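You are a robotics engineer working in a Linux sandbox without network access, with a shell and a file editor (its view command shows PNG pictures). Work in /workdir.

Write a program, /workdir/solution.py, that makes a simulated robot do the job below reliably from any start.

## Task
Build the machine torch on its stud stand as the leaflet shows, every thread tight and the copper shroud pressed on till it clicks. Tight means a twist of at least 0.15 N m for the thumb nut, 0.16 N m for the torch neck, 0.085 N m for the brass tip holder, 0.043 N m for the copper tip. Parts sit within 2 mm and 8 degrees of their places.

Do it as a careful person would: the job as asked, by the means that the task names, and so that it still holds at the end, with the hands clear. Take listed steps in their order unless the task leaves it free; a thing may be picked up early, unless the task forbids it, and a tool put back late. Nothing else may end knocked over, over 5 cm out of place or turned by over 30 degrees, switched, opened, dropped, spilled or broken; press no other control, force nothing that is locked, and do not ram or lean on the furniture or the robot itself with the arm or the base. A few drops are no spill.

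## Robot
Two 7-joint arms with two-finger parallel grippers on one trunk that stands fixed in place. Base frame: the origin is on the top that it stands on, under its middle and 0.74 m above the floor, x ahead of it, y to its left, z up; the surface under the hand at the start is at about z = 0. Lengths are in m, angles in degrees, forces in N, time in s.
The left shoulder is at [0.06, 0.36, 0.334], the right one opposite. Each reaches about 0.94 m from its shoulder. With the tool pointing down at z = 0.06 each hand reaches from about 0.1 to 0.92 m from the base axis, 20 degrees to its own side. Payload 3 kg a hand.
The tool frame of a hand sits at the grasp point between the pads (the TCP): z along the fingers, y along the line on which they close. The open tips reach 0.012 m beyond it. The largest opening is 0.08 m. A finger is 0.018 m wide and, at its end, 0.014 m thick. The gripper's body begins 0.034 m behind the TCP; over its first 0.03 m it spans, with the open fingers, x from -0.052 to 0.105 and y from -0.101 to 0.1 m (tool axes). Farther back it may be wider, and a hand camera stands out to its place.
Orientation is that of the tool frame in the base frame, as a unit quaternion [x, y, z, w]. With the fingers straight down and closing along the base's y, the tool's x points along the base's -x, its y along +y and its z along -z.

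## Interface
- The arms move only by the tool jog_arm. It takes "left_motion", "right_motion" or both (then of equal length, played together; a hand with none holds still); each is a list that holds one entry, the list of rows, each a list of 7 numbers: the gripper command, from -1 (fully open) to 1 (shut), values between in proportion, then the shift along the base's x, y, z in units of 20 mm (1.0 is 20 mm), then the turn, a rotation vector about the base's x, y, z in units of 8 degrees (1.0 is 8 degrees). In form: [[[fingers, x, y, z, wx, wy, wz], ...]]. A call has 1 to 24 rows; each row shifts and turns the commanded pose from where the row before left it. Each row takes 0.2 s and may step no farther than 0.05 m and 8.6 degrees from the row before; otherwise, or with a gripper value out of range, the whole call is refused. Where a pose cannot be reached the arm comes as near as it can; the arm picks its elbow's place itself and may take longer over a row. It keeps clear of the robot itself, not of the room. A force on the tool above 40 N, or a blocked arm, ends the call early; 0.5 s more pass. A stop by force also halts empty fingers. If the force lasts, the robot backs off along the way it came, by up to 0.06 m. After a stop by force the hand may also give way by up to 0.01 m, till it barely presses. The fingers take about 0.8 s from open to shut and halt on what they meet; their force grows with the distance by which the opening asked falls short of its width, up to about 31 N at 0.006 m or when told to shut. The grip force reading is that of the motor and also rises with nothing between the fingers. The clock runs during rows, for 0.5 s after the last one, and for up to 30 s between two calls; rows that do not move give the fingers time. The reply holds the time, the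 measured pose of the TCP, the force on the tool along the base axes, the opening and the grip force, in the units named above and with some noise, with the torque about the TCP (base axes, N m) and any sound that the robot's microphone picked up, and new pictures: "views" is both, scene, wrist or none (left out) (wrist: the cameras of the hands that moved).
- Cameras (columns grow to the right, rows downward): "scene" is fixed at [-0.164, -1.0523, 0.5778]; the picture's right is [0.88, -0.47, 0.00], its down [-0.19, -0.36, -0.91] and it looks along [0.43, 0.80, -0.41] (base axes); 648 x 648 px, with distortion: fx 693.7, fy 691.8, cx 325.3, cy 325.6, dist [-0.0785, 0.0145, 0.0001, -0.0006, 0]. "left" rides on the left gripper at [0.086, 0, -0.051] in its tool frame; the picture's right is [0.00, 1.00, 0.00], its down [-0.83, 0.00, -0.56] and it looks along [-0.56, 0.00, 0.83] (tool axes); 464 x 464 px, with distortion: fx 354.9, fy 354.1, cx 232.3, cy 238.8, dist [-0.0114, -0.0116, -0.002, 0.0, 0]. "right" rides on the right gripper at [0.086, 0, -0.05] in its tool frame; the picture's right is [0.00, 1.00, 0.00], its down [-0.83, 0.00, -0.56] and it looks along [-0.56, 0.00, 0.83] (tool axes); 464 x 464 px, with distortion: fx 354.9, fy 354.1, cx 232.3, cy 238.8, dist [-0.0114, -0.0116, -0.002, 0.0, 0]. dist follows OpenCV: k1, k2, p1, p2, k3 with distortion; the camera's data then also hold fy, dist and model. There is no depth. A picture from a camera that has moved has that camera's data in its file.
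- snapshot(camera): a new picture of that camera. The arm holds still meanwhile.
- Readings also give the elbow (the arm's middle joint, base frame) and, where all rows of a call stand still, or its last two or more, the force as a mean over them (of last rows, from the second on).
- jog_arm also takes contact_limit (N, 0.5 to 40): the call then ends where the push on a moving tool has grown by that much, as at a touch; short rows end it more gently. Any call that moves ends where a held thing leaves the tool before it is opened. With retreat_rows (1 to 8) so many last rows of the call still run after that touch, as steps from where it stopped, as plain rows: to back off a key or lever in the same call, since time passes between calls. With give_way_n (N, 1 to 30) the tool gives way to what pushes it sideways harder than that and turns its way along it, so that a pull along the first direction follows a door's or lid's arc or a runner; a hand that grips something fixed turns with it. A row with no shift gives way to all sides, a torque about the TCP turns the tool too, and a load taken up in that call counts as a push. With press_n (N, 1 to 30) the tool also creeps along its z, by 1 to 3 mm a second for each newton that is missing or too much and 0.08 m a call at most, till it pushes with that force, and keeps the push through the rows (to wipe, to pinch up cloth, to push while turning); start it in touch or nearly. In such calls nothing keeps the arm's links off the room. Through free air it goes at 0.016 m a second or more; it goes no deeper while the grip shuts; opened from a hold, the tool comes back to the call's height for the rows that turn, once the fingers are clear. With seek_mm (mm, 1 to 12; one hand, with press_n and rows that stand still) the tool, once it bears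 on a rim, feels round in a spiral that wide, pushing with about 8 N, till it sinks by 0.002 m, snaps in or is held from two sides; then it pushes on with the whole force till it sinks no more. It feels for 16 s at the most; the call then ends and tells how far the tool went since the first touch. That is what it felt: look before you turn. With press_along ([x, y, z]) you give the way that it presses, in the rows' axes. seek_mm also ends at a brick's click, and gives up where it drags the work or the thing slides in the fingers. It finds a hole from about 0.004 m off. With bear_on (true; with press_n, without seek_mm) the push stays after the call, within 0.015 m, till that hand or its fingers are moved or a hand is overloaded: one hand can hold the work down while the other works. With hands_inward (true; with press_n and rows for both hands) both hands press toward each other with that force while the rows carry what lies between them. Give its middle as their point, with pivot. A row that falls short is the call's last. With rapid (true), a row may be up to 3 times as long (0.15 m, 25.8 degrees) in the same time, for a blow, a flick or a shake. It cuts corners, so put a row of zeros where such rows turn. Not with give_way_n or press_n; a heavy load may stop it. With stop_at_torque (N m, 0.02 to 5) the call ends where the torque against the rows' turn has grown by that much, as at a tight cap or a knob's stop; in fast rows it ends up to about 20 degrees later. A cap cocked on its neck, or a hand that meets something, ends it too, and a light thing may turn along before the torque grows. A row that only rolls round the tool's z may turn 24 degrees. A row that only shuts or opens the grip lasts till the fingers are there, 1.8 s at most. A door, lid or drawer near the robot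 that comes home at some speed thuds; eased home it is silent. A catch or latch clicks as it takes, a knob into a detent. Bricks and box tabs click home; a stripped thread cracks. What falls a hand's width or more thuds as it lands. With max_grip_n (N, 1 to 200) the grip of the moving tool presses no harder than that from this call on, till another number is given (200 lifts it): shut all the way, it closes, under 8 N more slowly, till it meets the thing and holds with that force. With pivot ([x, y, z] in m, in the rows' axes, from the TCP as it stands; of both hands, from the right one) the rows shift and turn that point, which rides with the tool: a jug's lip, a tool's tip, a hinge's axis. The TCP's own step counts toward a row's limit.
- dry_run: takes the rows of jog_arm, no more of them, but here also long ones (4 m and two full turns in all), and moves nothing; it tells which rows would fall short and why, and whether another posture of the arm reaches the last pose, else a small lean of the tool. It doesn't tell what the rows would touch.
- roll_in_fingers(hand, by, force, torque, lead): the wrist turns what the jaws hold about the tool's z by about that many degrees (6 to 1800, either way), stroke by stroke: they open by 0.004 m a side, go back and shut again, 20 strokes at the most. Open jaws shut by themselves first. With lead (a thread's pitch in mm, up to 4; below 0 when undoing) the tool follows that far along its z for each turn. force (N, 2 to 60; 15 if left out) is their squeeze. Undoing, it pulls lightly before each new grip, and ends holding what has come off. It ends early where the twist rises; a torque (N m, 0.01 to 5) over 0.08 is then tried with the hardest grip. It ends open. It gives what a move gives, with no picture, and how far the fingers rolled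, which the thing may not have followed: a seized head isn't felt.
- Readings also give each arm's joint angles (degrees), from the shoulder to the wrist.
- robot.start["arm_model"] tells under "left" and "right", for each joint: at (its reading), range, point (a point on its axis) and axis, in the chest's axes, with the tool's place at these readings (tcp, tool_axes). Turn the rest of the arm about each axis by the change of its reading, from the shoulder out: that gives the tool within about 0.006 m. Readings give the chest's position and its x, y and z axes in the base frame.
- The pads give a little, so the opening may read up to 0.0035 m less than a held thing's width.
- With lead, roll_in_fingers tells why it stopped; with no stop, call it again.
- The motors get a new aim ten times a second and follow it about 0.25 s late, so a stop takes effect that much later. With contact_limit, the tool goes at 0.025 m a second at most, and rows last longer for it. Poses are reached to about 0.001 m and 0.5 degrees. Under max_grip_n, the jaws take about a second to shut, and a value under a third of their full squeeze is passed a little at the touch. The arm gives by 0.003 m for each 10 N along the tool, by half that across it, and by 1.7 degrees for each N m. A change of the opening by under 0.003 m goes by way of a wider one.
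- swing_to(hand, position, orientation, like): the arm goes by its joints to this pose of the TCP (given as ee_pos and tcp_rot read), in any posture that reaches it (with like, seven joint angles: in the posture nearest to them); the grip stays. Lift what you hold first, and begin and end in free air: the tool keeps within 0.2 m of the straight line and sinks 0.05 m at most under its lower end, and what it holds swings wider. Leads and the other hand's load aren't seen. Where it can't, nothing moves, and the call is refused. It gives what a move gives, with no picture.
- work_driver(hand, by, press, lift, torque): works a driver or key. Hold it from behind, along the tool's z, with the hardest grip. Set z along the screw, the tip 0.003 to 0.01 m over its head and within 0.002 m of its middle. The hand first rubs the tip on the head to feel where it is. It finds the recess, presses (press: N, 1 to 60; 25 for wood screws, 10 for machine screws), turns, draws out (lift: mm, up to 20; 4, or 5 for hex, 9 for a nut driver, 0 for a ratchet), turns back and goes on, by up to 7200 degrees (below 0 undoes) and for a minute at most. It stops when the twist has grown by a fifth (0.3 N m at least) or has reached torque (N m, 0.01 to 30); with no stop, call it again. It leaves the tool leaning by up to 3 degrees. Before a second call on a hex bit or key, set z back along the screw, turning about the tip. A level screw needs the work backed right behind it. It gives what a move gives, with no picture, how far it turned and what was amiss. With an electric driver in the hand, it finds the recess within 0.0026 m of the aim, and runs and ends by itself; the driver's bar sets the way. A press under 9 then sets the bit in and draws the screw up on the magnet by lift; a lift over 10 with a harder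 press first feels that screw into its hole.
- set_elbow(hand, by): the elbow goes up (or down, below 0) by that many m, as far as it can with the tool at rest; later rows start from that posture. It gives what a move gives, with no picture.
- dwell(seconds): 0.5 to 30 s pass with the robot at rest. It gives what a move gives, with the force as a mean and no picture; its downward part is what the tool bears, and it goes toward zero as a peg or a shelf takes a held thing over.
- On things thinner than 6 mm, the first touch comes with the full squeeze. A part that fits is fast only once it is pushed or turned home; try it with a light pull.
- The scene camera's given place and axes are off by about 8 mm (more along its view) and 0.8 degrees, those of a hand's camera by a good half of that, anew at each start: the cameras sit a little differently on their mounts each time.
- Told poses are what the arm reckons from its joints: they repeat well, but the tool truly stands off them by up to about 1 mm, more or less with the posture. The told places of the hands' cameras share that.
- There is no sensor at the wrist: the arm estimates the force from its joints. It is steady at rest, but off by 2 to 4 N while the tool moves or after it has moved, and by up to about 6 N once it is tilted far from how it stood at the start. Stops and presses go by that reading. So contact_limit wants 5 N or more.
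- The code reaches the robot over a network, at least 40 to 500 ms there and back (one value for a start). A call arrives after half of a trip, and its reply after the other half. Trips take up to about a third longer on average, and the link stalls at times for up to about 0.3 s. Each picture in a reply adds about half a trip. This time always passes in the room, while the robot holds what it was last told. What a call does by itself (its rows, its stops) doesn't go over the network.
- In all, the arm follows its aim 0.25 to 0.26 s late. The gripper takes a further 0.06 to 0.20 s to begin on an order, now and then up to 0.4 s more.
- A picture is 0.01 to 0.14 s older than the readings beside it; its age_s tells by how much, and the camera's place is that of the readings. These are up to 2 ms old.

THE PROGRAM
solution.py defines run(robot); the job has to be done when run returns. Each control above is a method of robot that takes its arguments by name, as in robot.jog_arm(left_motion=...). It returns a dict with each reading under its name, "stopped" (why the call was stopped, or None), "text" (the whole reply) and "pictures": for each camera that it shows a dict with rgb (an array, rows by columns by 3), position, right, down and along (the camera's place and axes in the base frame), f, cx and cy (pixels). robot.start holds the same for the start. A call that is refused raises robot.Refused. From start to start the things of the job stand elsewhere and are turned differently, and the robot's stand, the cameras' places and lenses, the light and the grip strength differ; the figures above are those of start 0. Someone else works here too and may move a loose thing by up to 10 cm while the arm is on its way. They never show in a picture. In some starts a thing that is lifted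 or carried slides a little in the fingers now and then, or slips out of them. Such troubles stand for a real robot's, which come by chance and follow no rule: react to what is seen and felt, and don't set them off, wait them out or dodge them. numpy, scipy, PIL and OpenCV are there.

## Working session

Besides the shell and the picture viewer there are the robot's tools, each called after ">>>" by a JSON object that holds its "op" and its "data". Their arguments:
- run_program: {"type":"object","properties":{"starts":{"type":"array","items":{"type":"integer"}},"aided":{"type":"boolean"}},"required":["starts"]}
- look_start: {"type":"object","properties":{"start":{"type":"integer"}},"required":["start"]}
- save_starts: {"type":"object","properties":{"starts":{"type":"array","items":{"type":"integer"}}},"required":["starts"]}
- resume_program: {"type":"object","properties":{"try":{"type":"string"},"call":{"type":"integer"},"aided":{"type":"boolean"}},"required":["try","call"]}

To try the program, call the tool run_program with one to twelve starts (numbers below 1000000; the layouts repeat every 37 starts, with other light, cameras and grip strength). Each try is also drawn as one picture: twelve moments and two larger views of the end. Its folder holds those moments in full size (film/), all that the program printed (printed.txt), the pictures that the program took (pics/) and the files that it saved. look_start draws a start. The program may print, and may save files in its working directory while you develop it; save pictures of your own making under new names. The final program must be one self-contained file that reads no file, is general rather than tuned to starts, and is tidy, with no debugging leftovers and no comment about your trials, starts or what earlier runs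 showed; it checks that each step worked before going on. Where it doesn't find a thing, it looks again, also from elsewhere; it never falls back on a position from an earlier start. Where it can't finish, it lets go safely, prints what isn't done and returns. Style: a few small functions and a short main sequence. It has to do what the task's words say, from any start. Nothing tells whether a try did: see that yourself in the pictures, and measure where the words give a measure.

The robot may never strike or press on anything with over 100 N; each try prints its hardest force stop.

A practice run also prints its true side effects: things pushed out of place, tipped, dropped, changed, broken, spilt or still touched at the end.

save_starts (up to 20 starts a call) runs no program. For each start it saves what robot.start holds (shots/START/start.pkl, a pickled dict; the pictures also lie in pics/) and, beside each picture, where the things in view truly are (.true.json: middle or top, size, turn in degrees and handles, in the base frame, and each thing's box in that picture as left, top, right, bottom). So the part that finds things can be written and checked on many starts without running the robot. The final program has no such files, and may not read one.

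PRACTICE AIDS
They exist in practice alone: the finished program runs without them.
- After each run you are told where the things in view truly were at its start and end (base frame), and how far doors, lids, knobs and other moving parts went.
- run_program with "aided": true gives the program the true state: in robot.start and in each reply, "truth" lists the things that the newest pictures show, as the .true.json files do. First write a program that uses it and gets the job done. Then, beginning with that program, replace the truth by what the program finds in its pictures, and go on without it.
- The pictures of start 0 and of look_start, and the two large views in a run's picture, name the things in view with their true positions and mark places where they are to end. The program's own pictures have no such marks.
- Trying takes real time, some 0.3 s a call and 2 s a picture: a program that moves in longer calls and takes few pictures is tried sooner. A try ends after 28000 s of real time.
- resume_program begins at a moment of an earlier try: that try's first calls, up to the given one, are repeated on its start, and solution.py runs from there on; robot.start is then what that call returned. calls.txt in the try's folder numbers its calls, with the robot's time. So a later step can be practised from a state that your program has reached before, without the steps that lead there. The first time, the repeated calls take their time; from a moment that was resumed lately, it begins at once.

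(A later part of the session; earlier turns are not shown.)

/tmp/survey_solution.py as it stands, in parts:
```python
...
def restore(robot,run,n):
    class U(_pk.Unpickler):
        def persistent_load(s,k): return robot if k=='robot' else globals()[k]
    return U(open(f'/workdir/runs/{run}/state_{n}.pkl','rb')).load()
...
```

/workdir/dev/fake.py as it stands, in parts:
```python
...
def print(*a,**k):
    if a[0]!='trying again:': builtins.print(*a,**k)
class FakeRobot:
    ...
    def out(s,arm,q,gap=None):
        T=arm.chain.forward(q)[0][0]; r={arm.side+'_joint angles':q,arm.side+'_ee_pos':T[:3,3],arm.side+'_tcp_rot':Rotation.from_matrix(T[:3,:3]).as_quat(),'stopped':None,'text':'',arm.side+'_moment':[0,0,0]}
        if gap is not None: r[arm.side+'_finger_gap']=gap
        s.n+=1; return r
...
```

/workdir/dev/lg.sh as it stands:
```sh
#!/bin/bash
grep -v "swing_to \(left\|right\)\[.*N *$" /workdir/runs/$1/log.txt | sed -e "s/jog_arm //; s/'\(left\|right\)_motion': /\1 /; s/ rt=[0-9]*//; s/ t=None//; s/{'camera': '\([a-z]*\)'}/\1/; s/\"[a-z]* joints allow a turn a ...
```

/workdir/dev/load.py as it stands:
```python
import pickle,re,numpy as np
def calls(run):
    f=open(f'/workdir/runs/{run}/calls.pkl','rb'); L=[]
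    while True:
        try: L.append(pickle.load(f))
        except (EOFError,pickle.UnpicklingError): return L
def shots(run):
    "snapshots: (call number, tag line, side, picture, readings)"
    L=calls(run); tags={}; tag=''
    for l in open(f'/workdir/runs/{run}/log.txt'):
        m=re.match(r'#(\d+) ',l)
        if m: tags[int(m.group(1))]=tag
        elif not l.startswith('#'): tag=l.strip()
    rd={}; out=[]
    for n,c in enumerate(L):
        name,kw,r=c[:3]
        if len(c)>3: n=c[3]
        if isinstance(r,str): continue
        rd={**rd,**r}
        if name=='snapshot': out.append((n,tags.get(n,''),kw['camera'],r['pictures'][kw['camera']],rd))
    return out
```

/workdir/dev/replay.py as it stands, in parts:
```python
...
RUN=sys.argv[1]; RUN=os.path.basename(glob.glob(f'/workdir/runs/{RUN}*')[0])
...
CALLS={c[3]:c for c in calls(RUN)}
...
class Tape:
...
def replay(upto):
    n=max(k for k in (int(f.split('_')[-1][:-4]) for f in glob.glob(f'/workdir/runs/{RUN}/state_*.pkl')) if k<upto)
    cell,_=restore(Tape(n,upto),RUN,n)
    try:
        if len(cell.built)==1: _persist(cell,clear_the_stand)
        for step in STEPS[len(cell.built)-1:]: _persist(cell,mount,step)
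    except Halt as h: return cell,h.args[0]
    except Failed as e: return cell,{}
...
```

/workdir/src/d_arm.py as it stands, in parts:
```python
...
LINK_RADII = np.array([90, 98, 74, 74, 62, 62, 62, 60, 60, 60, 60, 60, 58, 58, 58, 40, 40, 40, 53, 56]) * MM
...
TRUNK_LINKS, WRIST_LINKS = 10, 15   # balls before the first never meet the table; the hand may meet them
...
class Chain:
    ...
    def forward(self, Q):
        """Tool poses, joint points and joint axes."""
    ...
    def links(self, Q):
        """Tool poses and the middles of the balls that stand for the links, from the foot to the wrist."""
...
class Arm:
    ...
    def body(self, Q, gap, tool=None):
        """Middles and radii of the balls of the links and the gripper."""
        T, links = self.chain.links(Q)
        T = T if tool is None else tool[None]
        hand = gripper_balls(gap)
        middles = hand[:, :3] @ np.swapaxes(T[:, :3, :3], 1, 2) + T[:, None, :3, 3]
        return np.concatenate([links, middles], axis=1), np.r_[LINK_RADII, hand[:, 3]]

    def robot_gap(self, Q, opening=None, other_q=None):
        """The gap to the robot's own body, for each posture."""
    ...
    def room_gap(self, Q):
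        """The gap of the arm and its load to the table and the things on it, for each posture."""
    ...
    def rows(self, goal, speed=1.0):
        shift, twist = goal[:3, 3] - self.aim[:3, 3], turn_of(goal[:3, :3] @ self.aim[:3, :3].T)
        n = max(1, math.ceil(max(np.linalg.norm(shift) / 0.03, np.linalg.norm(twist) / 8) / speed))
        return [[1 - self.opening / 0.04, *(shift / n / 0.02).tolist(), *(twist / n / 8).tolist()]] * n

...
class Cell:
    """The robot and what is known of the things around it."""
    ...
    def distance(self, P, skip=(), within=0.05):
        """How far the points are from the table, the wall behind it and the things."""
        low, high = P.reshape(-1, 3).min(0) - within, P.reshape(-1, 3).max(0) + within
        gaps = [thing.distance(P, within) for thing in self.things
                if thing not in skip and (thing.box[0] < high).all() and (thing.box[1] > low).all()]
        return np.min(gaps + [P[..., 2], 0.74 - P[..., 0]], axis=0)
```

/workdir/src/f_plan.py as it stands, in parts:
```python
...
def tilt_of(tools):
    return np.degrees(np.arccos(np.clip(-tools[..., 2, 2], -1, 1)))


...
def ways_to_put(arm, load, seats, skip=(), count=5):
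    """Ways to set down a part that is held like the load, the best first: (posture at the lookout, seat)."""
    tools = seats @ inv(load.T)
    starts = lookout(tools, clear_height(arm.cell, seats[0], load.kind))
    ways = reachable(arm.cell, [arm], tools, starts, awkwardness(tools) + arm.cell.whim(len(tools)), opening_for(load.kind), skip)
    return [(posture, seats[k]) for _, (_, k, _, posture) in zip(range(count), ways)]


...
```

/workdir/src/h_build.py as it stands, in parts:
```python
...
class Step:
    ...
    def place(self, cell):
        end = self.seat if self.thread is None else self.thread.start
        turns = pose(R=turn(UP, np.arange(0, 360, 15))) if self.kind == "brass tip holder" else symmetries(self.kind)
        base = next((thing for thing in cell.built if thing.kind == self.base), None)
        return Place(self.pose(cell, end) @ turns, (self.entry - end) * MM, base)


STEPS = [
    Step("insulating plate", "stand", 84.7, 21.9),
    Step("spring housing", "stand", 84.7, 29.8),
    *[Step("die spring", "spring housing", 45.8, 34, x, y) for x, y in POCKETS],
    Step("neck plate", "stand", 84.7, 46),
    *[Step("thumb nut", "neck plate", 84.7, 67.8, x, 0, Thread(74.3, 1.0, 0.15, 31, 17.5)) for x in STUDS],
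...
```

View /tmp/a.png

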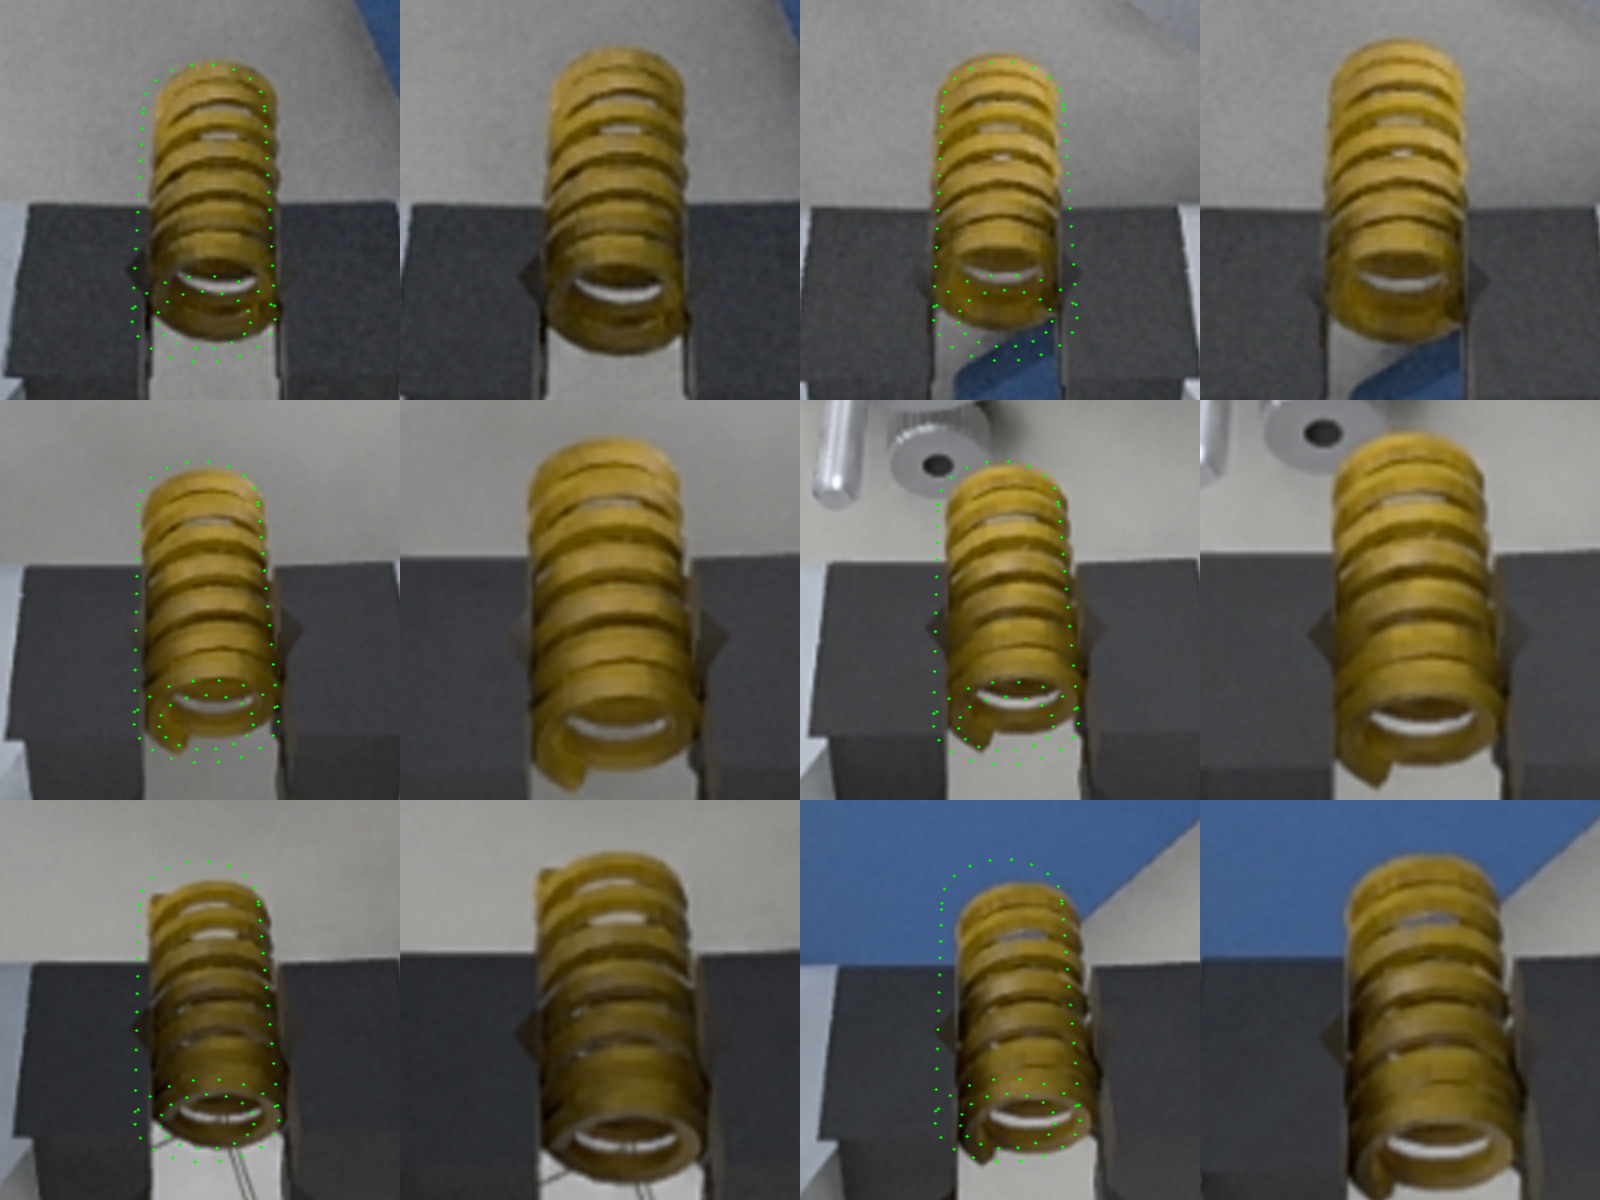

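```bash
cd /workdir; awk '/^#[0-9]/{l=$1" "$2" "$3} /CHECKPOINT/{print l, $0}' runs/027_start24/log.txt | cut -c1-90; dev/lg.sh 027_start24 200 | awk '/^#14[3-9] /,/^#187 /' | sed -e 's/ M=\[[^]]*\]//' | cut -c1-170 | head -50; grep -c REFUSED runs/027_start24/log.txt;  grep REFUSED runs/027_start24/log.txt | cut -c1-300; grep STOP runs/027_start24/log.txt | cut -c1-330 | grep -v TOUCH
```

```text
#93 t=None rt=168 CHECKPOINT clear_the_stand  cpu=40 93
#93 t=None rt=168 CHECKPOINT mount insulating plate cpu=52 93
#144 t=None rt=315 CHECKPOINT mount spring housing cpu=55 144
#187 t=None rt=425 CHECKPOINT mount die spring cpu=59 187
#232 t=None rt=532 CHECKPOINT mount die spring cpu=63 232
#307 t=None rt=715 CHECKPOINT mount die spring cpu=69 307
#365 t=None rt=852 CHECKPOINT mount die spring cpu=77 365
#438 t=None rt=1052 CHECKPOINT mount neck plate cpu=82 438
#489 t=None rt=1148 CHECKPOINT mount thumb nut cpu=88 489
#763 t=None rt=1770 CHECKPOINT mount thumb nut cpu=96 763
#926 t=None rt=2162 CHECKPOINT mount torch neck cpu=103 926
#1030 t=None rt=2422 CHECKPOINT mount insulator ring cpu=109 1030
#1076 t=None rt=2536 CHECKPOINT mount brass tip holder cpu=112 1076
#1220 t=None rt=3003 CHECKPOINT mount gas diffuser cpu=117 1220
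#1265 t=None rt=3133 CHECKPOINT mount copper tip cpu=120 1265
#1456 t=None rt=3602 CHECKPOINT mount copper shroud cpu=125 1456
#143 t=269.8 {right 2x[-0.48, 0.003, 0.001, 1.125, 0.0, 0.0, 0.0]} p=[0.2898, 0.0053, 0.0944] F=[1.3, 0.8, -0.5] g=0.0593 0.0N   
#144 snapshot right   
   in place 0.86 [0.2 0.1 0.7] 0.2 rival 0.8 [0.1 0.4 0.4] 0
CHECKPOINT mount spring housing cpu=55 144
#147 snapshot right   
#149 snapshot right   
   refresh spring housing True 0.82 [170.3 107.5   7.6] [-0.1 -0.7  0.1] 0
   refresh insulator ring False 0.82 [186.2   1.5   3.7] [ 0.1 -0.5  0. ] 0
PICK spring housing right 1.9 0.0 [-14.   0.  15.] 0
#150 t=280.9 {right 1x[-0.48, 0.0, 0.0, 0.0, 0.0, 0.0, 0.0]} p=[0.1874, 0.1377, 0.1277] F=[-0.9, -1.4, -1.7] g=0.0593 0.1N   
#152 t=284.1 {right 1x[-0.48, 0.0, 0.0, 0.0, -0.0, 0.0, 0.0]} p=[0.1695, 0.1216, 0.0898] F=[1.2, -0.2, -1.7] g=0.0593 0.0N   
#154 snapshot right   
#156 t=291.7 {right 1x[-0.48, 0.01, 0.019, 0.023, -0.006, -0.006, 0.012]} p=[0.1691, 0.1214, 0.0903] F=[-0.3, -1.1, 0.6] g=0.0593 0.0N   
#157 snapshot right   
   home_in 0.78 0.79 [-0.  -0.2  0.4] [ 0. -0. -0.]
#158 t=293.7 {right 2x[-0.48, -0.0, -0.005, -1.114, 0.0, -0.0, -0.003]} p=[0.1694, 0.121, 0.0445] F=[0.1, -0.7, -0.8] g=0.0593 0.0N   
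#159 snapshot right   
   home_in 0.75 0.67 [-0.1 -0.2  0.2] [ 0.  -0.  -0.1]
#160 t=296.0 {right 1x[-0.48, -0.005, -0.002, -0.911, 0.0, -0.0, -0.001], contact_limit: 10} p=[0.1694, 0.1215, 0.0268] F=[0.0, -1.1, 1.0] g=0.0593 0.1N   
#161 t=297.4 {right 1x[-0.48, -0.0, 0.0, -0.6, -0.0, -0.0, 0.0], contact_limit: 8} p=[0.1691, 0.121, 0.0146] F=[0.0, -1.6, 0.0] g=0.0593 0.1N   
#162 t=299.1 {right 1x[1.0, 0.0, 0.0, 0.0, 0.0, 0.0, 0.0], max_grip_n: 31} p=[0.1692, 0.121, 0.0147] F=[-0.3, -2.2, 2.7] g=0.0499 33.0N   
#163 t=300.4 {right 2x[1.0, 0.003, -0.005, 0.372, 0.01, 0.0, -0.003]} p=[0.1694, 0.1206, 0.0299] F=[-0.4, -1.9, -4.4] g=0.0499 33.8N   
#164 t=301.5 {right 1x[1.0, 0.0, -0.004, 1.5, 0.0, 0.0, 0.0]} p=[0.1695, 0.1199, 0.0597] F=[0.0, -1.4, -5.0] g=0.0499 33.0N   
#165 snapshot right   
   check_grip 0.71 0.7 [-0.   0.2  0.6] [-0.1 -0.1  0.2]
PUT spring housing right [ 56.   5.   2. 150.  -1.  25. -31.]
#169 t=310.7 {right 1x[1.0, 0.0, 0.0, 0.0, -0.0, 0.0, -0.0]} p=[0.2908, 0.0068, 0.1208] F=[-0.1, 0.0, -1.3] g=0.0499 32.4N   
#171 snapshot right   
#173 t=318.3 {right 1x[1.0, 0.0, 0.038, -0.005, 0.018, 0.011, -0.006]} p=[0.2904, 0.0074, 0.1209] F=[-0.3, -0.6, -2.5] g=0.0499 33.8N   
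#174 snapshot right   
   check_grip 0.46 0.1 [-0.  -0.6  0.1] [-0.  -0.1  0.1]
   aim 2 0.5 [ 0.1 -0.8  1.3] [-0.   0.  -0.1]
#175 t=320.3 {right 1x[1.0, -0.021, -0.04, 0.063, 0.001, -0.0, -0.0]} p=[0.2904, 0.0065, 0.122] F=[-0.9, -1.1, -2.9] g=0.0499 32.6N   
#176 t=321.4 {right 1x[1.0, 0.0, 0.0, -0.8, 0.0, -0.0, -0.0]} p=[0.2901, 0.0063, 0.1054] F=[0.4, -0.6, -3.2] g=0.0499 33.5N   
#177 snapshot right   
   check_grip 0.41 0.5 [-0.  -0.  -0.4] [-0.  0.  0.]
   aim 3 0.58 [ 0.1 -0.8  1.2] [-0.    0.   -0.09]
#178 t=323.5 {right 1x[1.0, -0.0, -0.0, -0.154, -0.018, 0.0, 0.0]} p=[0.2901, 0.0065, 0.103] F=[-0.4, 0.8, -3.0] g=0.0499 32.7N   
#179 t=327.1 {right 24x[1.0, 0.0, 0.0, -0.116, -0.0, 0.0, 0.0], contact_limit: 6} p=[0.2899, 0.0062, 0.0763] F=[1.0, -1.5, -4.8] g=0.0499 33.0N STOP 13 (right hand): TOUC
#180 t=328.2 {right 1x[1, 0, 0, 0, 0, 0, 0]} p=[0.2899, 0.0062, 0.0762] F=[1.1, -1.7, -4.9] g=0.0499 33.5N   
   lower 31.5 of 54.9 [-0.1 -0.3]
#181 t=336.2 {right 2x[1, 0, 0, 0, 0, 0, 0], press_n: 8, seek_mm: 3, press_along: [0, 0, -1]} p=[0.2908, 0.0051, 0.045] F=[0.2, 0.8, -1.7] g=0.0499 33.5N STOP 2 (right ha
#182 t=337.3 {right 1x[1, 0, 0, 0, 0, 0, 0]} p=[0.2909, 0.0051, 0.0451] F=[0.2, 0.2, -2.5] g=0.0499 32.7N   
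#183 snapshot right   
   check_grip 0.3 0.5 [-0.   0.3 -0.2] [-0.   0.3  0. ]
   sought 0.4 [ 0.6 -1.4]
#184 t=339.3 {right 1x[-0.48, 0.0, 0.0, 0.0, 0.0, 0.0, 0.0]} p=[0.2909, 0.0051, 0.0451] F=[0.1, -0.2, 0.2] g=0.0588 0.1N   
#185 t=340.6 {right 2x[-0.48, 0.001, 0.001, 0.375, 0.0, 0.0, 0.0]} p=[0.2908, 0.0049, 0.0602] F=[-1.3, -0.1, 0.2] g=0.0588 0.2N   
#186 t=341.9 {right 2x[-0.48, 0.002, 0.002, 1.125, 0.0, 0.0, 0.0]} p=[0.2903, 0.005, 0.1049] F=[0.6, -1.0, 0.1] g=0.0588 0.0N   
#187 snapshot right   
5
#- swing_to left[20, 7, -13, 157, -76, -1, 29] REFUSED it found no way there; nothing moved
#- swing_to left[20, 7, -13, 158, -74, -2, 19] REFUSED it found no way there; nothing moved
#- swing_to left[11, 10, -22, 155, -91, -3, -51] REFUSED it found no way there; nothing moved
#- swing_to left[-1, 9, 7, 154, -69, 6, -75] REFUSED it found no way there; nothing moved
#- swing_to left[-5, 7, 11, 157, -76, -1, 29] REFUSED it found no way there; nothing moved
#181 t=336.2 rt=415 jog_arm {'right_motion': '2x[1, 0, 0, 0, 0, 0, 0]', 'press_n': 8, 'seek_mm': 3, 'press_along': [0, 0, -1]} p=[0.2908, 0.0051, 0.045] F=[0.2, 0.8, -1.7] M=[0.13, -0.07, -0.17] g=0.0499 33.5N STOP 2 (right hand): it sank and bears again, or is held from two sides {'the right tool went since the first touch': [0
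#222 t=401.5 rt=512 jog_arm {'right_motion': '2x[1, 0, 0, 0, 0, 0, 0]', 'press_n': 8, 'seek_mm': 3, 'press_along': [0, 0, -1]} p=[0.3062, 0.0041, 0.0631] F=[-0.2, -2.3, 1.5] M=[0.33, -0.03, -0.12] g=0.0106 24.1N STOP 2 (right hand): it sank and bears again, or is held from two sides {'the right tool went since the first touch': 
#297 t=527.6 rt=694 jog_arm {'left_motion': '2x[1, 0, 0, 0, 0, 0, 0]', 'press_n': 8, 'seek_mm': 3, 'press_along': [0, 0, -1]} p=[0.2814, 0.0, 0.06] F=[0.2, 0.3, 0.2] M=[-0.02, -0.1, 0.08] g=0.0107 21.8N STOP 2 (left hand): it sank and bears again, or is held from two sides {'the left tool went since the first touch': [0.0023, 0.
#359 t=635.0 rt=841 jog_arm {'left_motion': '2x[1, 0, 0, 0, 0, 0, 0]', 'press_n': 8, 'seek_mm': 3, 'press_along': [0, 0, -1]} p=[0.3003, 0.0369, 0.0606] F=[0.5, 0.3, 0.2] M=[-0.01, 0.1, 0.15] g=0.0107 24.1N STOP 2 (left hand): it sank and bears again, or is held from two sides {'the left tool went since the first touch': [-0.000
#427 t=754.7 rt=1017 jog_arm {'right_motion': '2x[1, 0, 0, 0, 0, 0, 0]', 'press_n': 8, 'seek_mm': 3, 'press_along': [0, 0, -1]} p=[0.2743, 0.0329, 0.0663] F=[2.2, -2.2, -0.1] M=[0.19, 0.23, -0.03] g=0.0108 19.2N STOP 2 (right hand): it sank and bears again, or is held from two sides {'the right tool went since the first touch': 
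#432 t=766.0 rt=1043 jog_arm {'right_motion': '2x[1, 0, 0, 0, 0, 0, 0]', 'press_n': 8, 'seek_mm': 3, 'press_along': [0, 0, -1]} p=[0.2722, 0.0356, 0.0613] F=[-1.3, -1.5, -0.5] M=[0.12, -0.12, 0.05] g=0.0108 19.4N STOP 2 (right hand): it sank and bears again, or is held from two sides {'the right tool went since the first touch':
#873 t=1457.4 rt=2029 jog_arm {'right_motion': '10x[1.0, 0.0, 0.0, -0.003, 0.0, 0.0, -3.0]', 'stop_at_torque': 0.15} p=[0.29, 0.0679, 0.0826] F=[0.4, -2.5, -2.9] M=[0.18, -0.06, -0.22] g=0.0211 12.6N STOP 10 (right hand): the torque grew by the amount asked  
#879 t=1466.7 rt=2046 jog_arm {'right_motion': '10x[1.0, 0.0, 0.0, -0.003, 0.0, 0.0, -3.0]', 'stop_at_torque': 0.15} p=[0.2905, 0.068, 0.0856] F=[0.5, -1.0, 0.0] M=[-0.04, -0.05, 0.08] g=0.021 12.3N STOP 3 (right hand): the torque grew by the amount asked  
#1013 t=1673.6 rt=2390 jog_arm {'right_motion': '10x[1.0, 0.0, -0.0, -0.007, 0.0, -0.0, -3.0]', 'stop_at_torque': 0.15} p=[0.2906, 0.0198, 0.1403] F=[-0.2, -2.1, -1.2] M=[0.13, -0.15, 0.08] g=0.0265 12.0N STOP 5 (right hand): the torque grew by the amount asked  
```

```bash
cd /workdir; dev/lg.sh 027_start24 200 | awk '/^#258 /,/^#268 /' | cut -c1-170; grep -n "^#2[56][0-9] .*swing\|REFUSED" runs/027_start24/log.txt | cut -c1-150; cat > /tmp/t3.py <<'E'
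exec(open('/workdir/dev/replay.py').read())
cell,F=replay(258)
arm=F['put']['arm'] if 'put' in F else cell.arms[0]
print(F.keys()); place=STEPS[3].place(cell)
print(arm.q,arm.load.T)
for q,s in ways_to_put(arm,arm.load,place.seats): 
    T=arm.chain.forward(q)[0][0]; print(q.round(),T[:3,3],tilt_of(T),arm.robot_gap(q))
for q in ([20, 7, -13, 157, -76, -1, 29],[11, 10, -22, 155, -91, -3, -51],[-1, 9, 7, 154, -69, 6, -75]):
    q=np.array(q,float); T=arm.chain.forward(q)[0][0]; P,r=arm.body(q,0.011); P=P[0]
    D=np.linalg.norm(P[:20,None]-P[None,20:],axis=2)-r[:20,None]-r[None,20:]
    print(T[:3,3],tilt_of(T),arm.robot_gap(q),(D.min(1)*1000).round())
E
python3 /tmp/t3.py 027; grep -h REFUSED runs/*/log.txt | cut -c1-150 | sort | uniq | head -50
```

```text
#258 snapshot left   
   check_grip 0.52 2.1 [-0.5  1.6  1.7] [-0.2 -3.5  0. ]
#- swing_to left[20, 7, -13, 157, -76, -1, 29] REFUSED it found no way there; nothing moved
#- swing_to left[20, 7, -13, 158, -74, -2, 19] REFUSED it found no way there; nothing moved
#- swing_to left[11, 10, -22, 155, -91, -3, -51] REFUSED it found no way there; nothing moved
#- swing_to left[-1, 9, 7, 154, -69, 6, -75] REFUSED it found no way there; nothing moved
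#- swing_to left[-5, 7, 11, 157, -76, -1, 29] REFUSED it found no way there; nothing moved
MISHAP the hand finds no way to set the die spring down
#261 t=469.3 {left 2x[1.0, 0.001, 0.002, -0.586, -0.0, 0.0, -0.0], contact_limit: 8} p=[0.4175, 0.3308, 0.0529] F=[0.6, 0.2, 1.2] M=[0.0, 0.02, -0.05] g=0.0107 23.5N   
#262 t=471.9 {left 7x[1.0, 0.0, 0.0, -0.104, -0.0, -0.0, 0.0], contact_limit: 6} p=[0.4173, 0.3309, 0.0398] F=[-0.1, 1.1, 1.5] M=[-0.01, -0.1, -0.09] g=0.0107 23.5N STOP 
#263 t=472.9 {left 1x[1, 0, 0, 0, 0, 0, 0]} p=[0.4174, 0.3308, 0.0398] F=[-0.2, 1.2, 1.0] M=[-0.02, -0.12, -0.06] g=0.0107 23.2N   
   lower -1.4 of 0 [ 0.1 -0.1]
#264 t=474.7 {left 1x[0.49, 0.0, 0.0, 0.0, 0.0, 0.0, 0.0]} p=[0.4174, 0.3308, 0.0397] F=[0.0, 0.5, 1.1] M=[0.03, -0.07, -0.06] g=0.0206 0.0N   
#265 t=476.0 {left 2x[0.49, -0.023, -0.035, 0.373, 0.0, 0.0, 0.0]} p=[0.4162, 0.3298, 0.0543] F=[1.6, 0.7, -1.1] M=[-0.04, 0.16, -0.13] g=0.0206 0.1N   
#266 t=477.3 {left 2x[0.49, -0.07, -0.106, 1.118, 0.0, 0.0, 0.0]} p=[0.4132, 0.3252, 0.0995] F=[0.9, 0.9, -0.3] M=[0.01, 0.03, -0.11] g=0.0206 0.0N   
#268 snapshot left   
333:#- swing_to left[20, 7, -13, 157, -76, -1, 29] REFUSED it found no way there; nothing moved
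334:#- swing_to left[20, 7, -13, 158, -74, -2, 19] REFUSED it found no way there; nothing moved
335:#- swing_to left[11, 10, -22, 155, -91, -3, -51] REFUSED it found no way there; nothing moved
336:#- swing_to left[-1, 9, 7, 154, -69, 6, -75] REFUSED it found no way there; nothing moved
337:#- swing_to left[-5, 7, 11, 157, -76, -1, 29] REFUSED it found no way there; nothing moved
339:#259 t=465.2 rt=595 swing_to left[-8, 10, -14, 161, -87, -6, 48] p=[0.3921, 0.392, 0.0706] F=[0.7, 0.0, -0.1] M=[-0.06, 0.0, -0.06] g=0.0107 23.0N
340:#260 t=467.5 rt=598 swing_to left[-4, 5, 4, 163, -35, 10, 94] p=[0.417, 0.3312, 0.0764] F=[0.2, 1.6, 0.0] M=[-0.06, 0.09, -0.06] g=0.0107 23.2N   
348:#267 t=479.5 rt=614 swing_to left[-15, -4, 0, 170, -7, 14, 112] p=[0.3666, 0.435, 0.0914] F=[0.6, -0.2, 0.2] M=[0.11, -0.06, -0.15] g=0.0206 0.1N 
350:#269 t=483.8 rt=621 swing_to left[-16, 0, 0, 163, 5, 28, 9] p=[0.3749, 0.4451, 0.0908] F=[0.5, 1.7, -0.2] M=[-0.17, 0.13, -0.07] g=0.0206 0.0N   
dict_keys(['call', 'travel', '<genexpr>', 'put', 'set_in', 'mount', 'persist', 'replay', '<module>'])
[ -12.8   14.2  -32.4  158.8 -139.1  -21.9    2.2] [[ 0.9936 -0.0032  0.1129  0.0004]
 [ 0.0025  1.      0.0062  0.0017]
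 [-0.1129 -0.0059  0.9936  0.0062]
 [ 0.      0.      0.      1.    ]]
[ 52.  -0.   6. 156. -12.  20.  55.] [0.2781 0.0006 0.1354] 6.489915583678478 [0.1104]
[ 52.  -0.   6. 156.  -9.  18.  37.] [0.2777 0.0009 0.1354] 6.489914002206019 [0.1229]
[  58.    2.   -1.  149.    5.   35. -156.] [0.2799 0.0033 0.1354] 6.489912613543337 [0.1616]
[  11.    3.   47.  149.    0.   35. -153.] [0.2799 0.0033 0.1354] 6.489911646814892 [0.1712]
[  3.  -0.  55. 156. -12.  20.  55.] [0.2781 0.0006 0.1354] 6.490281691151558 [0.1104]
[0.431  0.2305 0.0987] 16.433055145223364 [0.199] [207. 275. 211. 220. 223. 219. 228. 227. 247. 276. 259. 283. 200. 145.  99.  93.  54.  30.  19. -13.]
[0.4379 0.347  0.0843] 15.658170374187454 [0.2005] [203. 273. 204. 210. 222. 208. 208. 216. 236. 266. 250. 276. 196. 142.  96.  90.  51.  29.  19. -12.]
[0.4588 0.252  0.0931] 15.553834153371895 [0.2207] [243. 313. 244. 246. 230. 248. 278. 254. 271. 297. 272. 296. 211. 156. 110. 103.  62.  36.  19. -12.]
#- swing_to left[-1, 9, 7, 154, -69, 6, -75] REFUSED it found no way there; nothing moved
#- swing_to left[-5, 7, 11, 157, -76, -1, 29] REFUSED it found no way there; nothing moved
#- swing_to left[11, 10, -22, 155, -91, -3, -51] REFUSED it found no way there; nothing moved
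#- swing_to left[20, 7, -13, 157, -76, -1, 29] REFUSED it found no way there; nothing moved
#- swing_to left[20, 7, -13, 158, -74, -2, 19] REFUSED it found no way there; nothing moved
#- swing_to left[30, 4, -19, 160, -157, 30, 8] REFUSED it found no way there; nothing moved
#- swing_to left[65, 44, 14, 61, -52, 105, -1] REFUSED it found no way there; nothing moved
#- swing_to left[73, 43, -1, 62, -43, 102, -4] REFUSED it found no way there; nothing moved
#- swing_to left[78, 32, 0, 113, 0, 35, -26] REFUSED it found no way there; nothing moved
#- swing_to left[78, 32, 0, 113, 0, 35, -41] REFUSED it found no way there; nothing moved
#- swing_to left[78, 32, 0, 113, 0, 35, -56] REFUSED it found no way there; nothing moved
#- swing_to left[78, 32, 0, 113, 0, 35, -71] REFUSED it found no way there; nothing moved
#- swing_to left[86, -42, -74, 171, -58, 47, -112] REFUSED it found no way there; nothing moved
#- swing_to left[92, -41, -74, 170, -58, 49, -136] REFUSED it found no way there; nothing moved
#- swing_to left[96, -41, -74, 170, -61, 51, -159] REFUSED it found no way there; nothing moved
#- swing_to left[97, -44, -72, 172, -65, 53, -183] REFUSED it found no way there; nothing moved
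#- swing_to right[-90, 10, 0, 110, 0, 60, -45] REFUSED it found no way there; nothing moved
#- swing_to right[35, 79, 64, 74, -77, 47, -164] REFUSED it found no way there; nothing moved
#- swing_to right[51, 61, 32, 77, -38, 30, -176] REFUSED it found no way there; nothing moved
#100 swing_to {'hand': 'left', 'position': [0.222, 0.149, 0.16], 'like': [111.203, -55.742, -67.155, 170.688, -65.503, 70.0, -197.202]} REFUSED it fou
#101 swing_to {'hand': 'left', 'position': [0.222, 0.149, 0.16], 'like': [111.235, -55.733, -67.161, 170.676, -65.495, 70.01, -197.162]} REFUSED it fo
#104 swing_to {'hand': 'left', 'position': [0.26, 0.209, 0.132], 'like': [98.062, -46.694, -70.364, 171.057, -63.87, 64.458, -2.509]} REFUSED it found
#105 swing_to {'hand': 'left', 'position': [0.26, 0.209, 0.132], 'like': [98.036, -46.733, -70.349, 171.077, -63.875, 64.502, -2.484]} REFUSED it foun
#162 swing_to {'hand': 'left', 'position': [0.23, 0.201, 0.109], 'like': [102.719, -38.436, -74.39, 171.557, -55.303, 55.461, -156.059]} REFUSED it fo
#171 swing_to {'hand': 'left', 'position': [0.383, 0.354, 0.132], 'like': [55.373, -29.73, -73.913, 169.691, -73.568, 26.118, 50.414]} REFUSED it foun
#184 swing_to {'hand': 'left', 'position': [0.225, 0.118, 0.117], 'like': [112.28, -31.933, -74.958, 170.595, -63.0, 35.138, 67.473]} REFUSED it found
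```

```bash
cd /workdir; cat > /tmp/t3.py <<'E'
exec(open('/workdir/dev/replay.py').read())
cell,F=replay(258)
arm=cell.arms[0]; q0=arm.q
for q in ([20, 7, -13, 157, -76, -1, 29],[11, 10, -22, 155, -91, -3, -51],[-1, 9, 7, 154, -69, 6, -75],[-5, 7, 11, 157, -76, -1, 29],[-8, 10, -14, 161, -87, -6, 48]):
    Q=np.linspace(q0,q,11); T,L=arm.chain.links(Q)
    print(q); print('  z',(T[:,2,3]*1000).round(),'room',(arm.room_gap(Q)*1000).round(),'tilt',tilt_of(T).round())
    print('  links low',((L[:,10:,2]-LINK_RADII[10:]).min(1)*1000).round(), 'sv',np.round([np.linalg.svd(np.concatenate([np.cross(a,t[:3,3]-p),0.3*a],1))[1][-1] for t,p,a in zip(*arm.chain.forward(Q))],3))
# how the reached posture differs from the one asked
D=[]
for n,c in CALLS.items():
    if c[0]=='swing_to': D.append(np.r_[n,np.array(c[2][c[1]['hand']+'_joint angles'])-c[1]['like'],c[1]['like']])
D=np.array(D); print(np.percentile(np.abs(D[:,1:8]),[50,90,99,100],axis=0)); print(D[np.argsort(-np.abs(D[:,1:8]).max(1))[:8]].round())
print(CALLS[259][2]['text'])
E
python3 /tmp/t3.py 027
```

```text
[20, 7, -13, 157, -76, -1, 29]
  z [72. 71. 70. 71. 74. 76. 80. 84. 89. 94. 99.] room [40. 40. 32. 30. 24. 27. 39. 40. 40. 40. 40.] tilt [10.  9.  8.  9. 10. 11. 12. 14. 15. 16. 16.]
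  links low [204. 207. 211. 214. 218. 221. 225. 229. 233. 237. 242.] sv [0.048 0.039 0.03  0.022 0.015 0.008 0.004 0.006 0.011 0.015 0.019]
[11, 10, -22, 155, -91, -3, -51]
  z [72. 70. 69. 69. 69. 70. 72. 75. 78. 81. 84.] room [40. 40. 40. 36. 25. 26. 31. 34. 37. 40. 40.] tilt [10.  8.  7.  7.  8.  9. 10. 12. 13. 15. 16.]
  links low [204. 207. 210. 213. 216. 219. 222. 225. 228. 231. 235.] sv [0.048 0.041 0.033 0.027 0.02  0.014 0.009 0.007 0.008 0.011 0.016]
[-1, 9, 7, 154, -69, 6, -75]
  z [72. 69. 67. 67. 68. 71. 74. 79. 83. 88. 93.] room [40. 39. 31. 26. 22. 30. 33. 38. 40. 40. 40.] tilt [10.  8.  8.  9. 10. 12. 13. 14. 15. 15. 16.]
  links low [204. 206. 209. 211. 214. 218. 222. 226. 230. 235. 240.] sv [0.048 0.037 0.027 0.017 0.01  0.007 0.011 0.017 0.023 0.028 0.033]
[-5, 7, 11, 157, -76, -1, 29]
  z [ 72.  70.  70.  71.  74.  77.  81.  86.  92.  97. 103.] room [40. 38. 31. 30. 24. 30. 39. 40. 40. 40. 40.] tilt [10.  9.  9. 10. 11. 12. 13. 14. 15. 16. 17.]
  links low [204. 206. 208. 211. 214. 218. 222. 227. 231. 236. 241.] sv [0.048 0.039 0.03  0.022 0.014 0.008 0.004 0.006 0.01  0.014 0.018]
[-8, 10, -14, 161, -87, -6, 48]
  z [72. 70. 68. 67. 67. 66. 67. 67. 67. 68. 68.] room [40. 40. 39. 34. 30. 28. 26. 26. 26. 25. 26.] tilt [10.  9.  9.  8.  9.  9.  9.  9. 10. 10. 10.]
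  links low [204. 205. 206. 206. 207. 208. 209. 210. 211. 212. 213.] sv [0.048 0.041 0.034 0.028 0.021 0.016 0.01  0.006 0.003 0.005 0.008]
[[ 1.5956  0.0787  1.5192  0.0998  0.3399  0.1226  0.2885]
 [ 7.0135  0.1958  7.0951  0.2     1.1335  0.324   0.912 ]
 [23.2768  0.4    23.2361  0.2891  2.2851  0.7405  1.829 ]
 [36.9184  0.8042 36.8674  0.3432  2.6103  1.1005  2.0537]]
[[ 536.  -37.   -0.   37.   -0.   -0.    0.    0.   74.    0.  -15.  147.    0.   33.   74.]
 [ 811.  -27.   -0.   27.    0.    0.   -0.   -0.   33.   -0.  -11.  130.   -1.   50. -165.]
 [1309.  -24.   -0.   24.    0.    1.   -0.   -0.  -10.   -1.  -10.  132.   -2.   50.  -28.]
 [1461.  -24.   -0.   24.   -0.    0.    0.   -0.   30.   -1.   -3.  123.    1.   59. -102.]
 [ 284.  -21.    0.   20.   -0.   -1.    0.    1.   59.    2.   -0.  153.    0.   26.   28.]
 [ 932.   20.    0.  -20.   -0.    1.    0.   -0.  -13.    1.    0.  136.    1.   42.  -91.]
 [  67.  -19.   -0.   19.    0.   -0.   -0.    0.   12.    1.    1.  146.   34.   80.   43.]
 [  90.  -19.   -0.   19.    0.   -0.   -0.    0.   12.    1.    1.  146.   34.   80.   43.]]
time_s: 465.2
left_ee_pos: [0.3921, 0.392, 0.0706]
left_tcp_rot: [0.149, 0.984, 0.017, 0.092]
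left_wrist_force: [0.7, 0.0, -0.1]
left_moment: [-0.06, 0.0, -0.06]
left_finger_gap: 0.0107
left_grasp_force: 23.0
left_joint angles: [-7.2, 9.9, -15.6, 160.6, -87.3, -6.4, 48.2]
left_elbow: [0.1892, 0.3991, 0.6321]
right_ee_pos: [0.4282, -0.7966, 0.2404]
right_tcp_rot: [-0.153, 0.988, 0.001, -0.001]
right_wrist_force: [1.1, 0.8, 0.6]
right_moment: [-0.08, 0.0, -0.04]
right_finger_gap: 0.0206
right_grasp_force: 0.0
right_joint angles: [-48.1, 10.0, -1.8, 119.9, 0.4, 50.2, -67.7]
right_elbow: [0.1489, -0.4631, 0.6311]
chest position: [-0.0001, -0.0001, 0.3339]
chest axes: [[1.0, 0.0, 0.0], [0.0, 1.0, 0.0], [0.0, 0.0, 1.0]]
```

```bash
cd /workdir; cat > /tmp/t4.py <<'E'
exec(open('/workdir/dev/replay.py').read())
OUT=[]
_call=Cell.call
def call(self,name,**a):
    if name=='swing_to':
        arm=self.arms[a['hand']=='right']; Q=np.linspace(arm.q,a['like'],21); P,r=arm.body(Q,arm.opening)
        g=(self.distance(P[:,TRUNK_LINKS:],(),0.12)-r[TRUNK_LINKS:]).min(1); rg=arm.room_gap(Q)
        row=[self.robot.n,arm.load is not None,g.min()*1000,g[0]*1000,g[-1]*1000,rg.min()*1000,rg[0]*1000,rg[-1]*1000,arm.robot_gap(Q).min()*1000]
        try: r=_call(self,name,**a); OUT.append([1]+row); return r
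        except Exception: OUT.append([0]+row); raise
    return _call(self,name,**a)
Cell.call=call
cell,_=restore(Tape(93,1500),RUN,93)
try:
    for step in STEPS: _persist(cell,mount,step)
except Halt: pass
O=np.array(OUT); print(O[O[:,0]==0].round()); A=O[O[:,0]==1]; print(A[np.argsort(A[:,3])[:25]].round())
E
time python3 /tmp/t4.py 027
```

```text
trying again: the hand finds no way to set the die spring down
trying again: the die spring is not where it was
trying again: the die spring is not where it was
[[  0. 258.   1.  40.  56.  58.  23.  40.  40.  50.]
 [  0. 258.   1.  40.  56.  60.  24.  40.  40.  50.]
 [  0. 258.   1.  38.  56.  55.  24.  40.  40.  50.]
 [  0. 258.   1.  35.  56.  58.  23.  40.  40.  50.]
 [  0. 258.   1.  38.  56.  60.  24.  40.  40.  50.]]
[[   1.  327.    0.   20.   37.   20.   20.   37.   20.  200.]
 [   1.  330.    0.   20.   20.   60.   20.   20.   40.  206.]
 [   1.  321.    0.   21.   21.   52.   21.   21.   40.  198.]
 [   1.  108.    0.   22.   60.   46.   22.   40.   40.  198.]
 [   1. 1059.    1.   22.   40.   23.   20.   40.   23.   55.]
 [   1.  101.    0.   22.   54.   60.   22.   40.   40.   41.]
 [   1. 1057.    1.   22.   35.   49.   22.   35.   40.   27.]
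 [   1.  771.    0.   22.   24.   38.   22.   24.   38.  131.]
 [   1.  786.    1.   22.   33.   60.   22.   33.   40.  127.]
 [   1.  234.    0.   23.   34.   60.   23.   34.   40.  218.]
 [   1.  489.    0.   23.   43.   60.   23.   40.   40.  103.]
 [   1. 1061.    1.   23.   23.   23.   23.   23.   23.  100.]
 [   1. 1063.    1.   23.   23.   23.   23.   23.   23.   98.]
 [   1.  440.    0.   23.   57.   60.   23.   40.   40.  196.]
 [   1.  303.    0.   24.   24.   38.   24.   24.   38.  120.]
 [   1.  309.    0.   24.   24.   41.   24.   24.   40.  188.]
 [   1.  529.    0.   24.   39.   60.   24.   39.   40.  218.]
 [   1.  768.    0.   24.   50.   24.   24.   40.   24.  133.]
 [   1. 1265.    0.   24.   43.   57.   24.   40.   40.   68.]
 [   1.  307.    0.   24.   30.   24.   24.   30.   24.  165.]
 [   1.   97.    0.   24.   24.   44.   24.   24.   40.   53.]
 [   1.  767.    0.   24.   25.   50.   24.   25.   40.  133.]
 [   1.  144.    0.   24.   34.   60.   24.   34.   40.   29.]
 [   1.  512.    1.   25.   25.   25.   22.   23.   22.  115.]
 [   1.  765.    0.   25.   48.   25.   25.   40.   25.  133.]]
real	1m9.207s
user	1m15.356s
sys	0m2.722s
```

```bash
cd /workdir; python3 - <<'E'
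import sys; sys.path.insert(0,'dev')
from load import *
C=calls('027_start24')
for a,b in ((1125,1220),(1310,1456)):
    print()
    for name,kw,r,n in C:
        if a<=n<=b and name=='jog_arm':
            s='left' if 'left_motion' in kw else 'right'; rows=kw[s+'_motion'][0]; rot=-sum(x[6] for x in rows)*8
            print(f"{'G' if rows[0][0]==1 else 'o'}{rot:.0f}:{r[s+'_moment'][2]*100:.0f}"+(f"/{r[s+'_finger_gap']*1000:.1f}" if rows[0][0]==1 and a<1200 else '')+('!' if r['stopped'] else ''),end=' ')
E
```

```text
o-1:-2 o0:-2 G0:-4/13.3 G240:-18/12.5 o0:-10 o-240:-3 o40:5 G0:-3/13.3 G240:-3/13.3 o0:-6 o-280:5 o39:-4 G0:-4/13.0 G240:-9/12.5 o0:-7 o-279:-10 o-12:-5 G0:-5/13.3 G240:-17/12.4 o0:-13 o-228:-9 o25:-9 G0:-5/13.3 G240:-7/13.2 o0:-6 o-265:-11 o4:-7 o0:-10 G0:-11/13.1 G5:-13/13.1 G5:-17/13.0 G5:-8/12.6 G5:-22/12.4 G5:-3/12.4 G5:2/12.4 G5:8/12.6 G0:1/12.6 G0:3/12.6 G0:4/12.6 o0:-10 o0:-7 o0:-5 o0:-4 G0:-6/12.6 G5:8/12.8 G5:6/13.0 G5:1/13.1 G5:7/13.1 G5:5/13.0 G5:-12/12.8 G5:-4/12.5 G5:8/12.4 G5:4/12.5 G5:-13/12.6 G5:3/12.9 G5:5/13.1 G5:2/13.1 G5:-11/13.0 G5:-16/12.9 G5:-6/12.6 G5:-9/12.4 G5:7/12.4 G5:2/12.6 G5:3/12.9 G5:1/13.0 G5:-9/13.1 G5:-19/13.1 G5:-10/12.9 G5:-14/12.6 G5:-9/12.4 G5:16/12.4 G0:4/12.3 G0:5/12.3 G0:4/12.3 o0:-4 o0:-2 o0:-1 o0:-1 G0:-3/12.3 G5:-12/12.5 G5:17/12.8 G0:12/12.8 G0:10/12.8 G0:14/12.8 o0:-5 o0:-5 o0:-4 o0:-5 o-0:-5 o-0:-8 
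o0:-13 o0:-17 o-0:-20 o-0:-21 o0:-21 G0:-27 G240:1 o0:-9 o-240:-6 o-0:-17 G0:-14 G240:-17 o0:-19 o-240:-20 o0:-26 G0:-26 G240:-9 o0:-14 o-240:-25 o0:-25 G0:-25 G240:-1 o0:-8 o-240:-25 o0:-21 G0:-19 G240:-7 o0:-5 o-240:-5 o-0:-11 o0:-13 G0:-18 G5:-11 G5:-15 G5:-18 G5:-8 G5:0 G0:0 G0:-1 G0:-3 o0:-7 o0:-9 o0:-6 o0:-4 G0:0 G5:4 G0:-7 G0:-8 G0:-6 o0:-8 o0:-8 o0:-9 o0:-9 G0:-9 G5:-3 G5:3 G0:1 G0:-1 G0:-2 o0:-7 o0:-3 o0:-4 o0:-4 G0:-12 G5:-19 G5:14 G0:14 G0:14 G0:12 o0:6 o0:8 o0:7 o0:7 G0:-10 G5:-14 G5:-13 G5:-13 G5:-15 G5:-20 G5:-7 G5:6 G5:-15 G5:-5 G5:3 G5:-4 G5:-12 G5:-12 G5:11 G5:-7 G5:2 G5:-3 G5:0 G5:2 G5:8 G5:-13 G5:-9 G5:-15 G5:1 G5:-1 G5:0 G5:-9 G5:-9 G5:-20 G5:-21 G5:0 G5:-6 G5:-2 G5:3 G5:4 G5:-9 G5:5 G5:-7 o0:-6 o-240:-11 o-0:-12 o0:-12 G0:-8 G5:-15 G5:-10 G5:-5 G5:-6 G5:-11 G5:-12 G5:13 G0:10 G0:10 G0:9 o0:-7 o0:-11 o0:-9 o0:-8 o-0:-7 o-0:-2 
```

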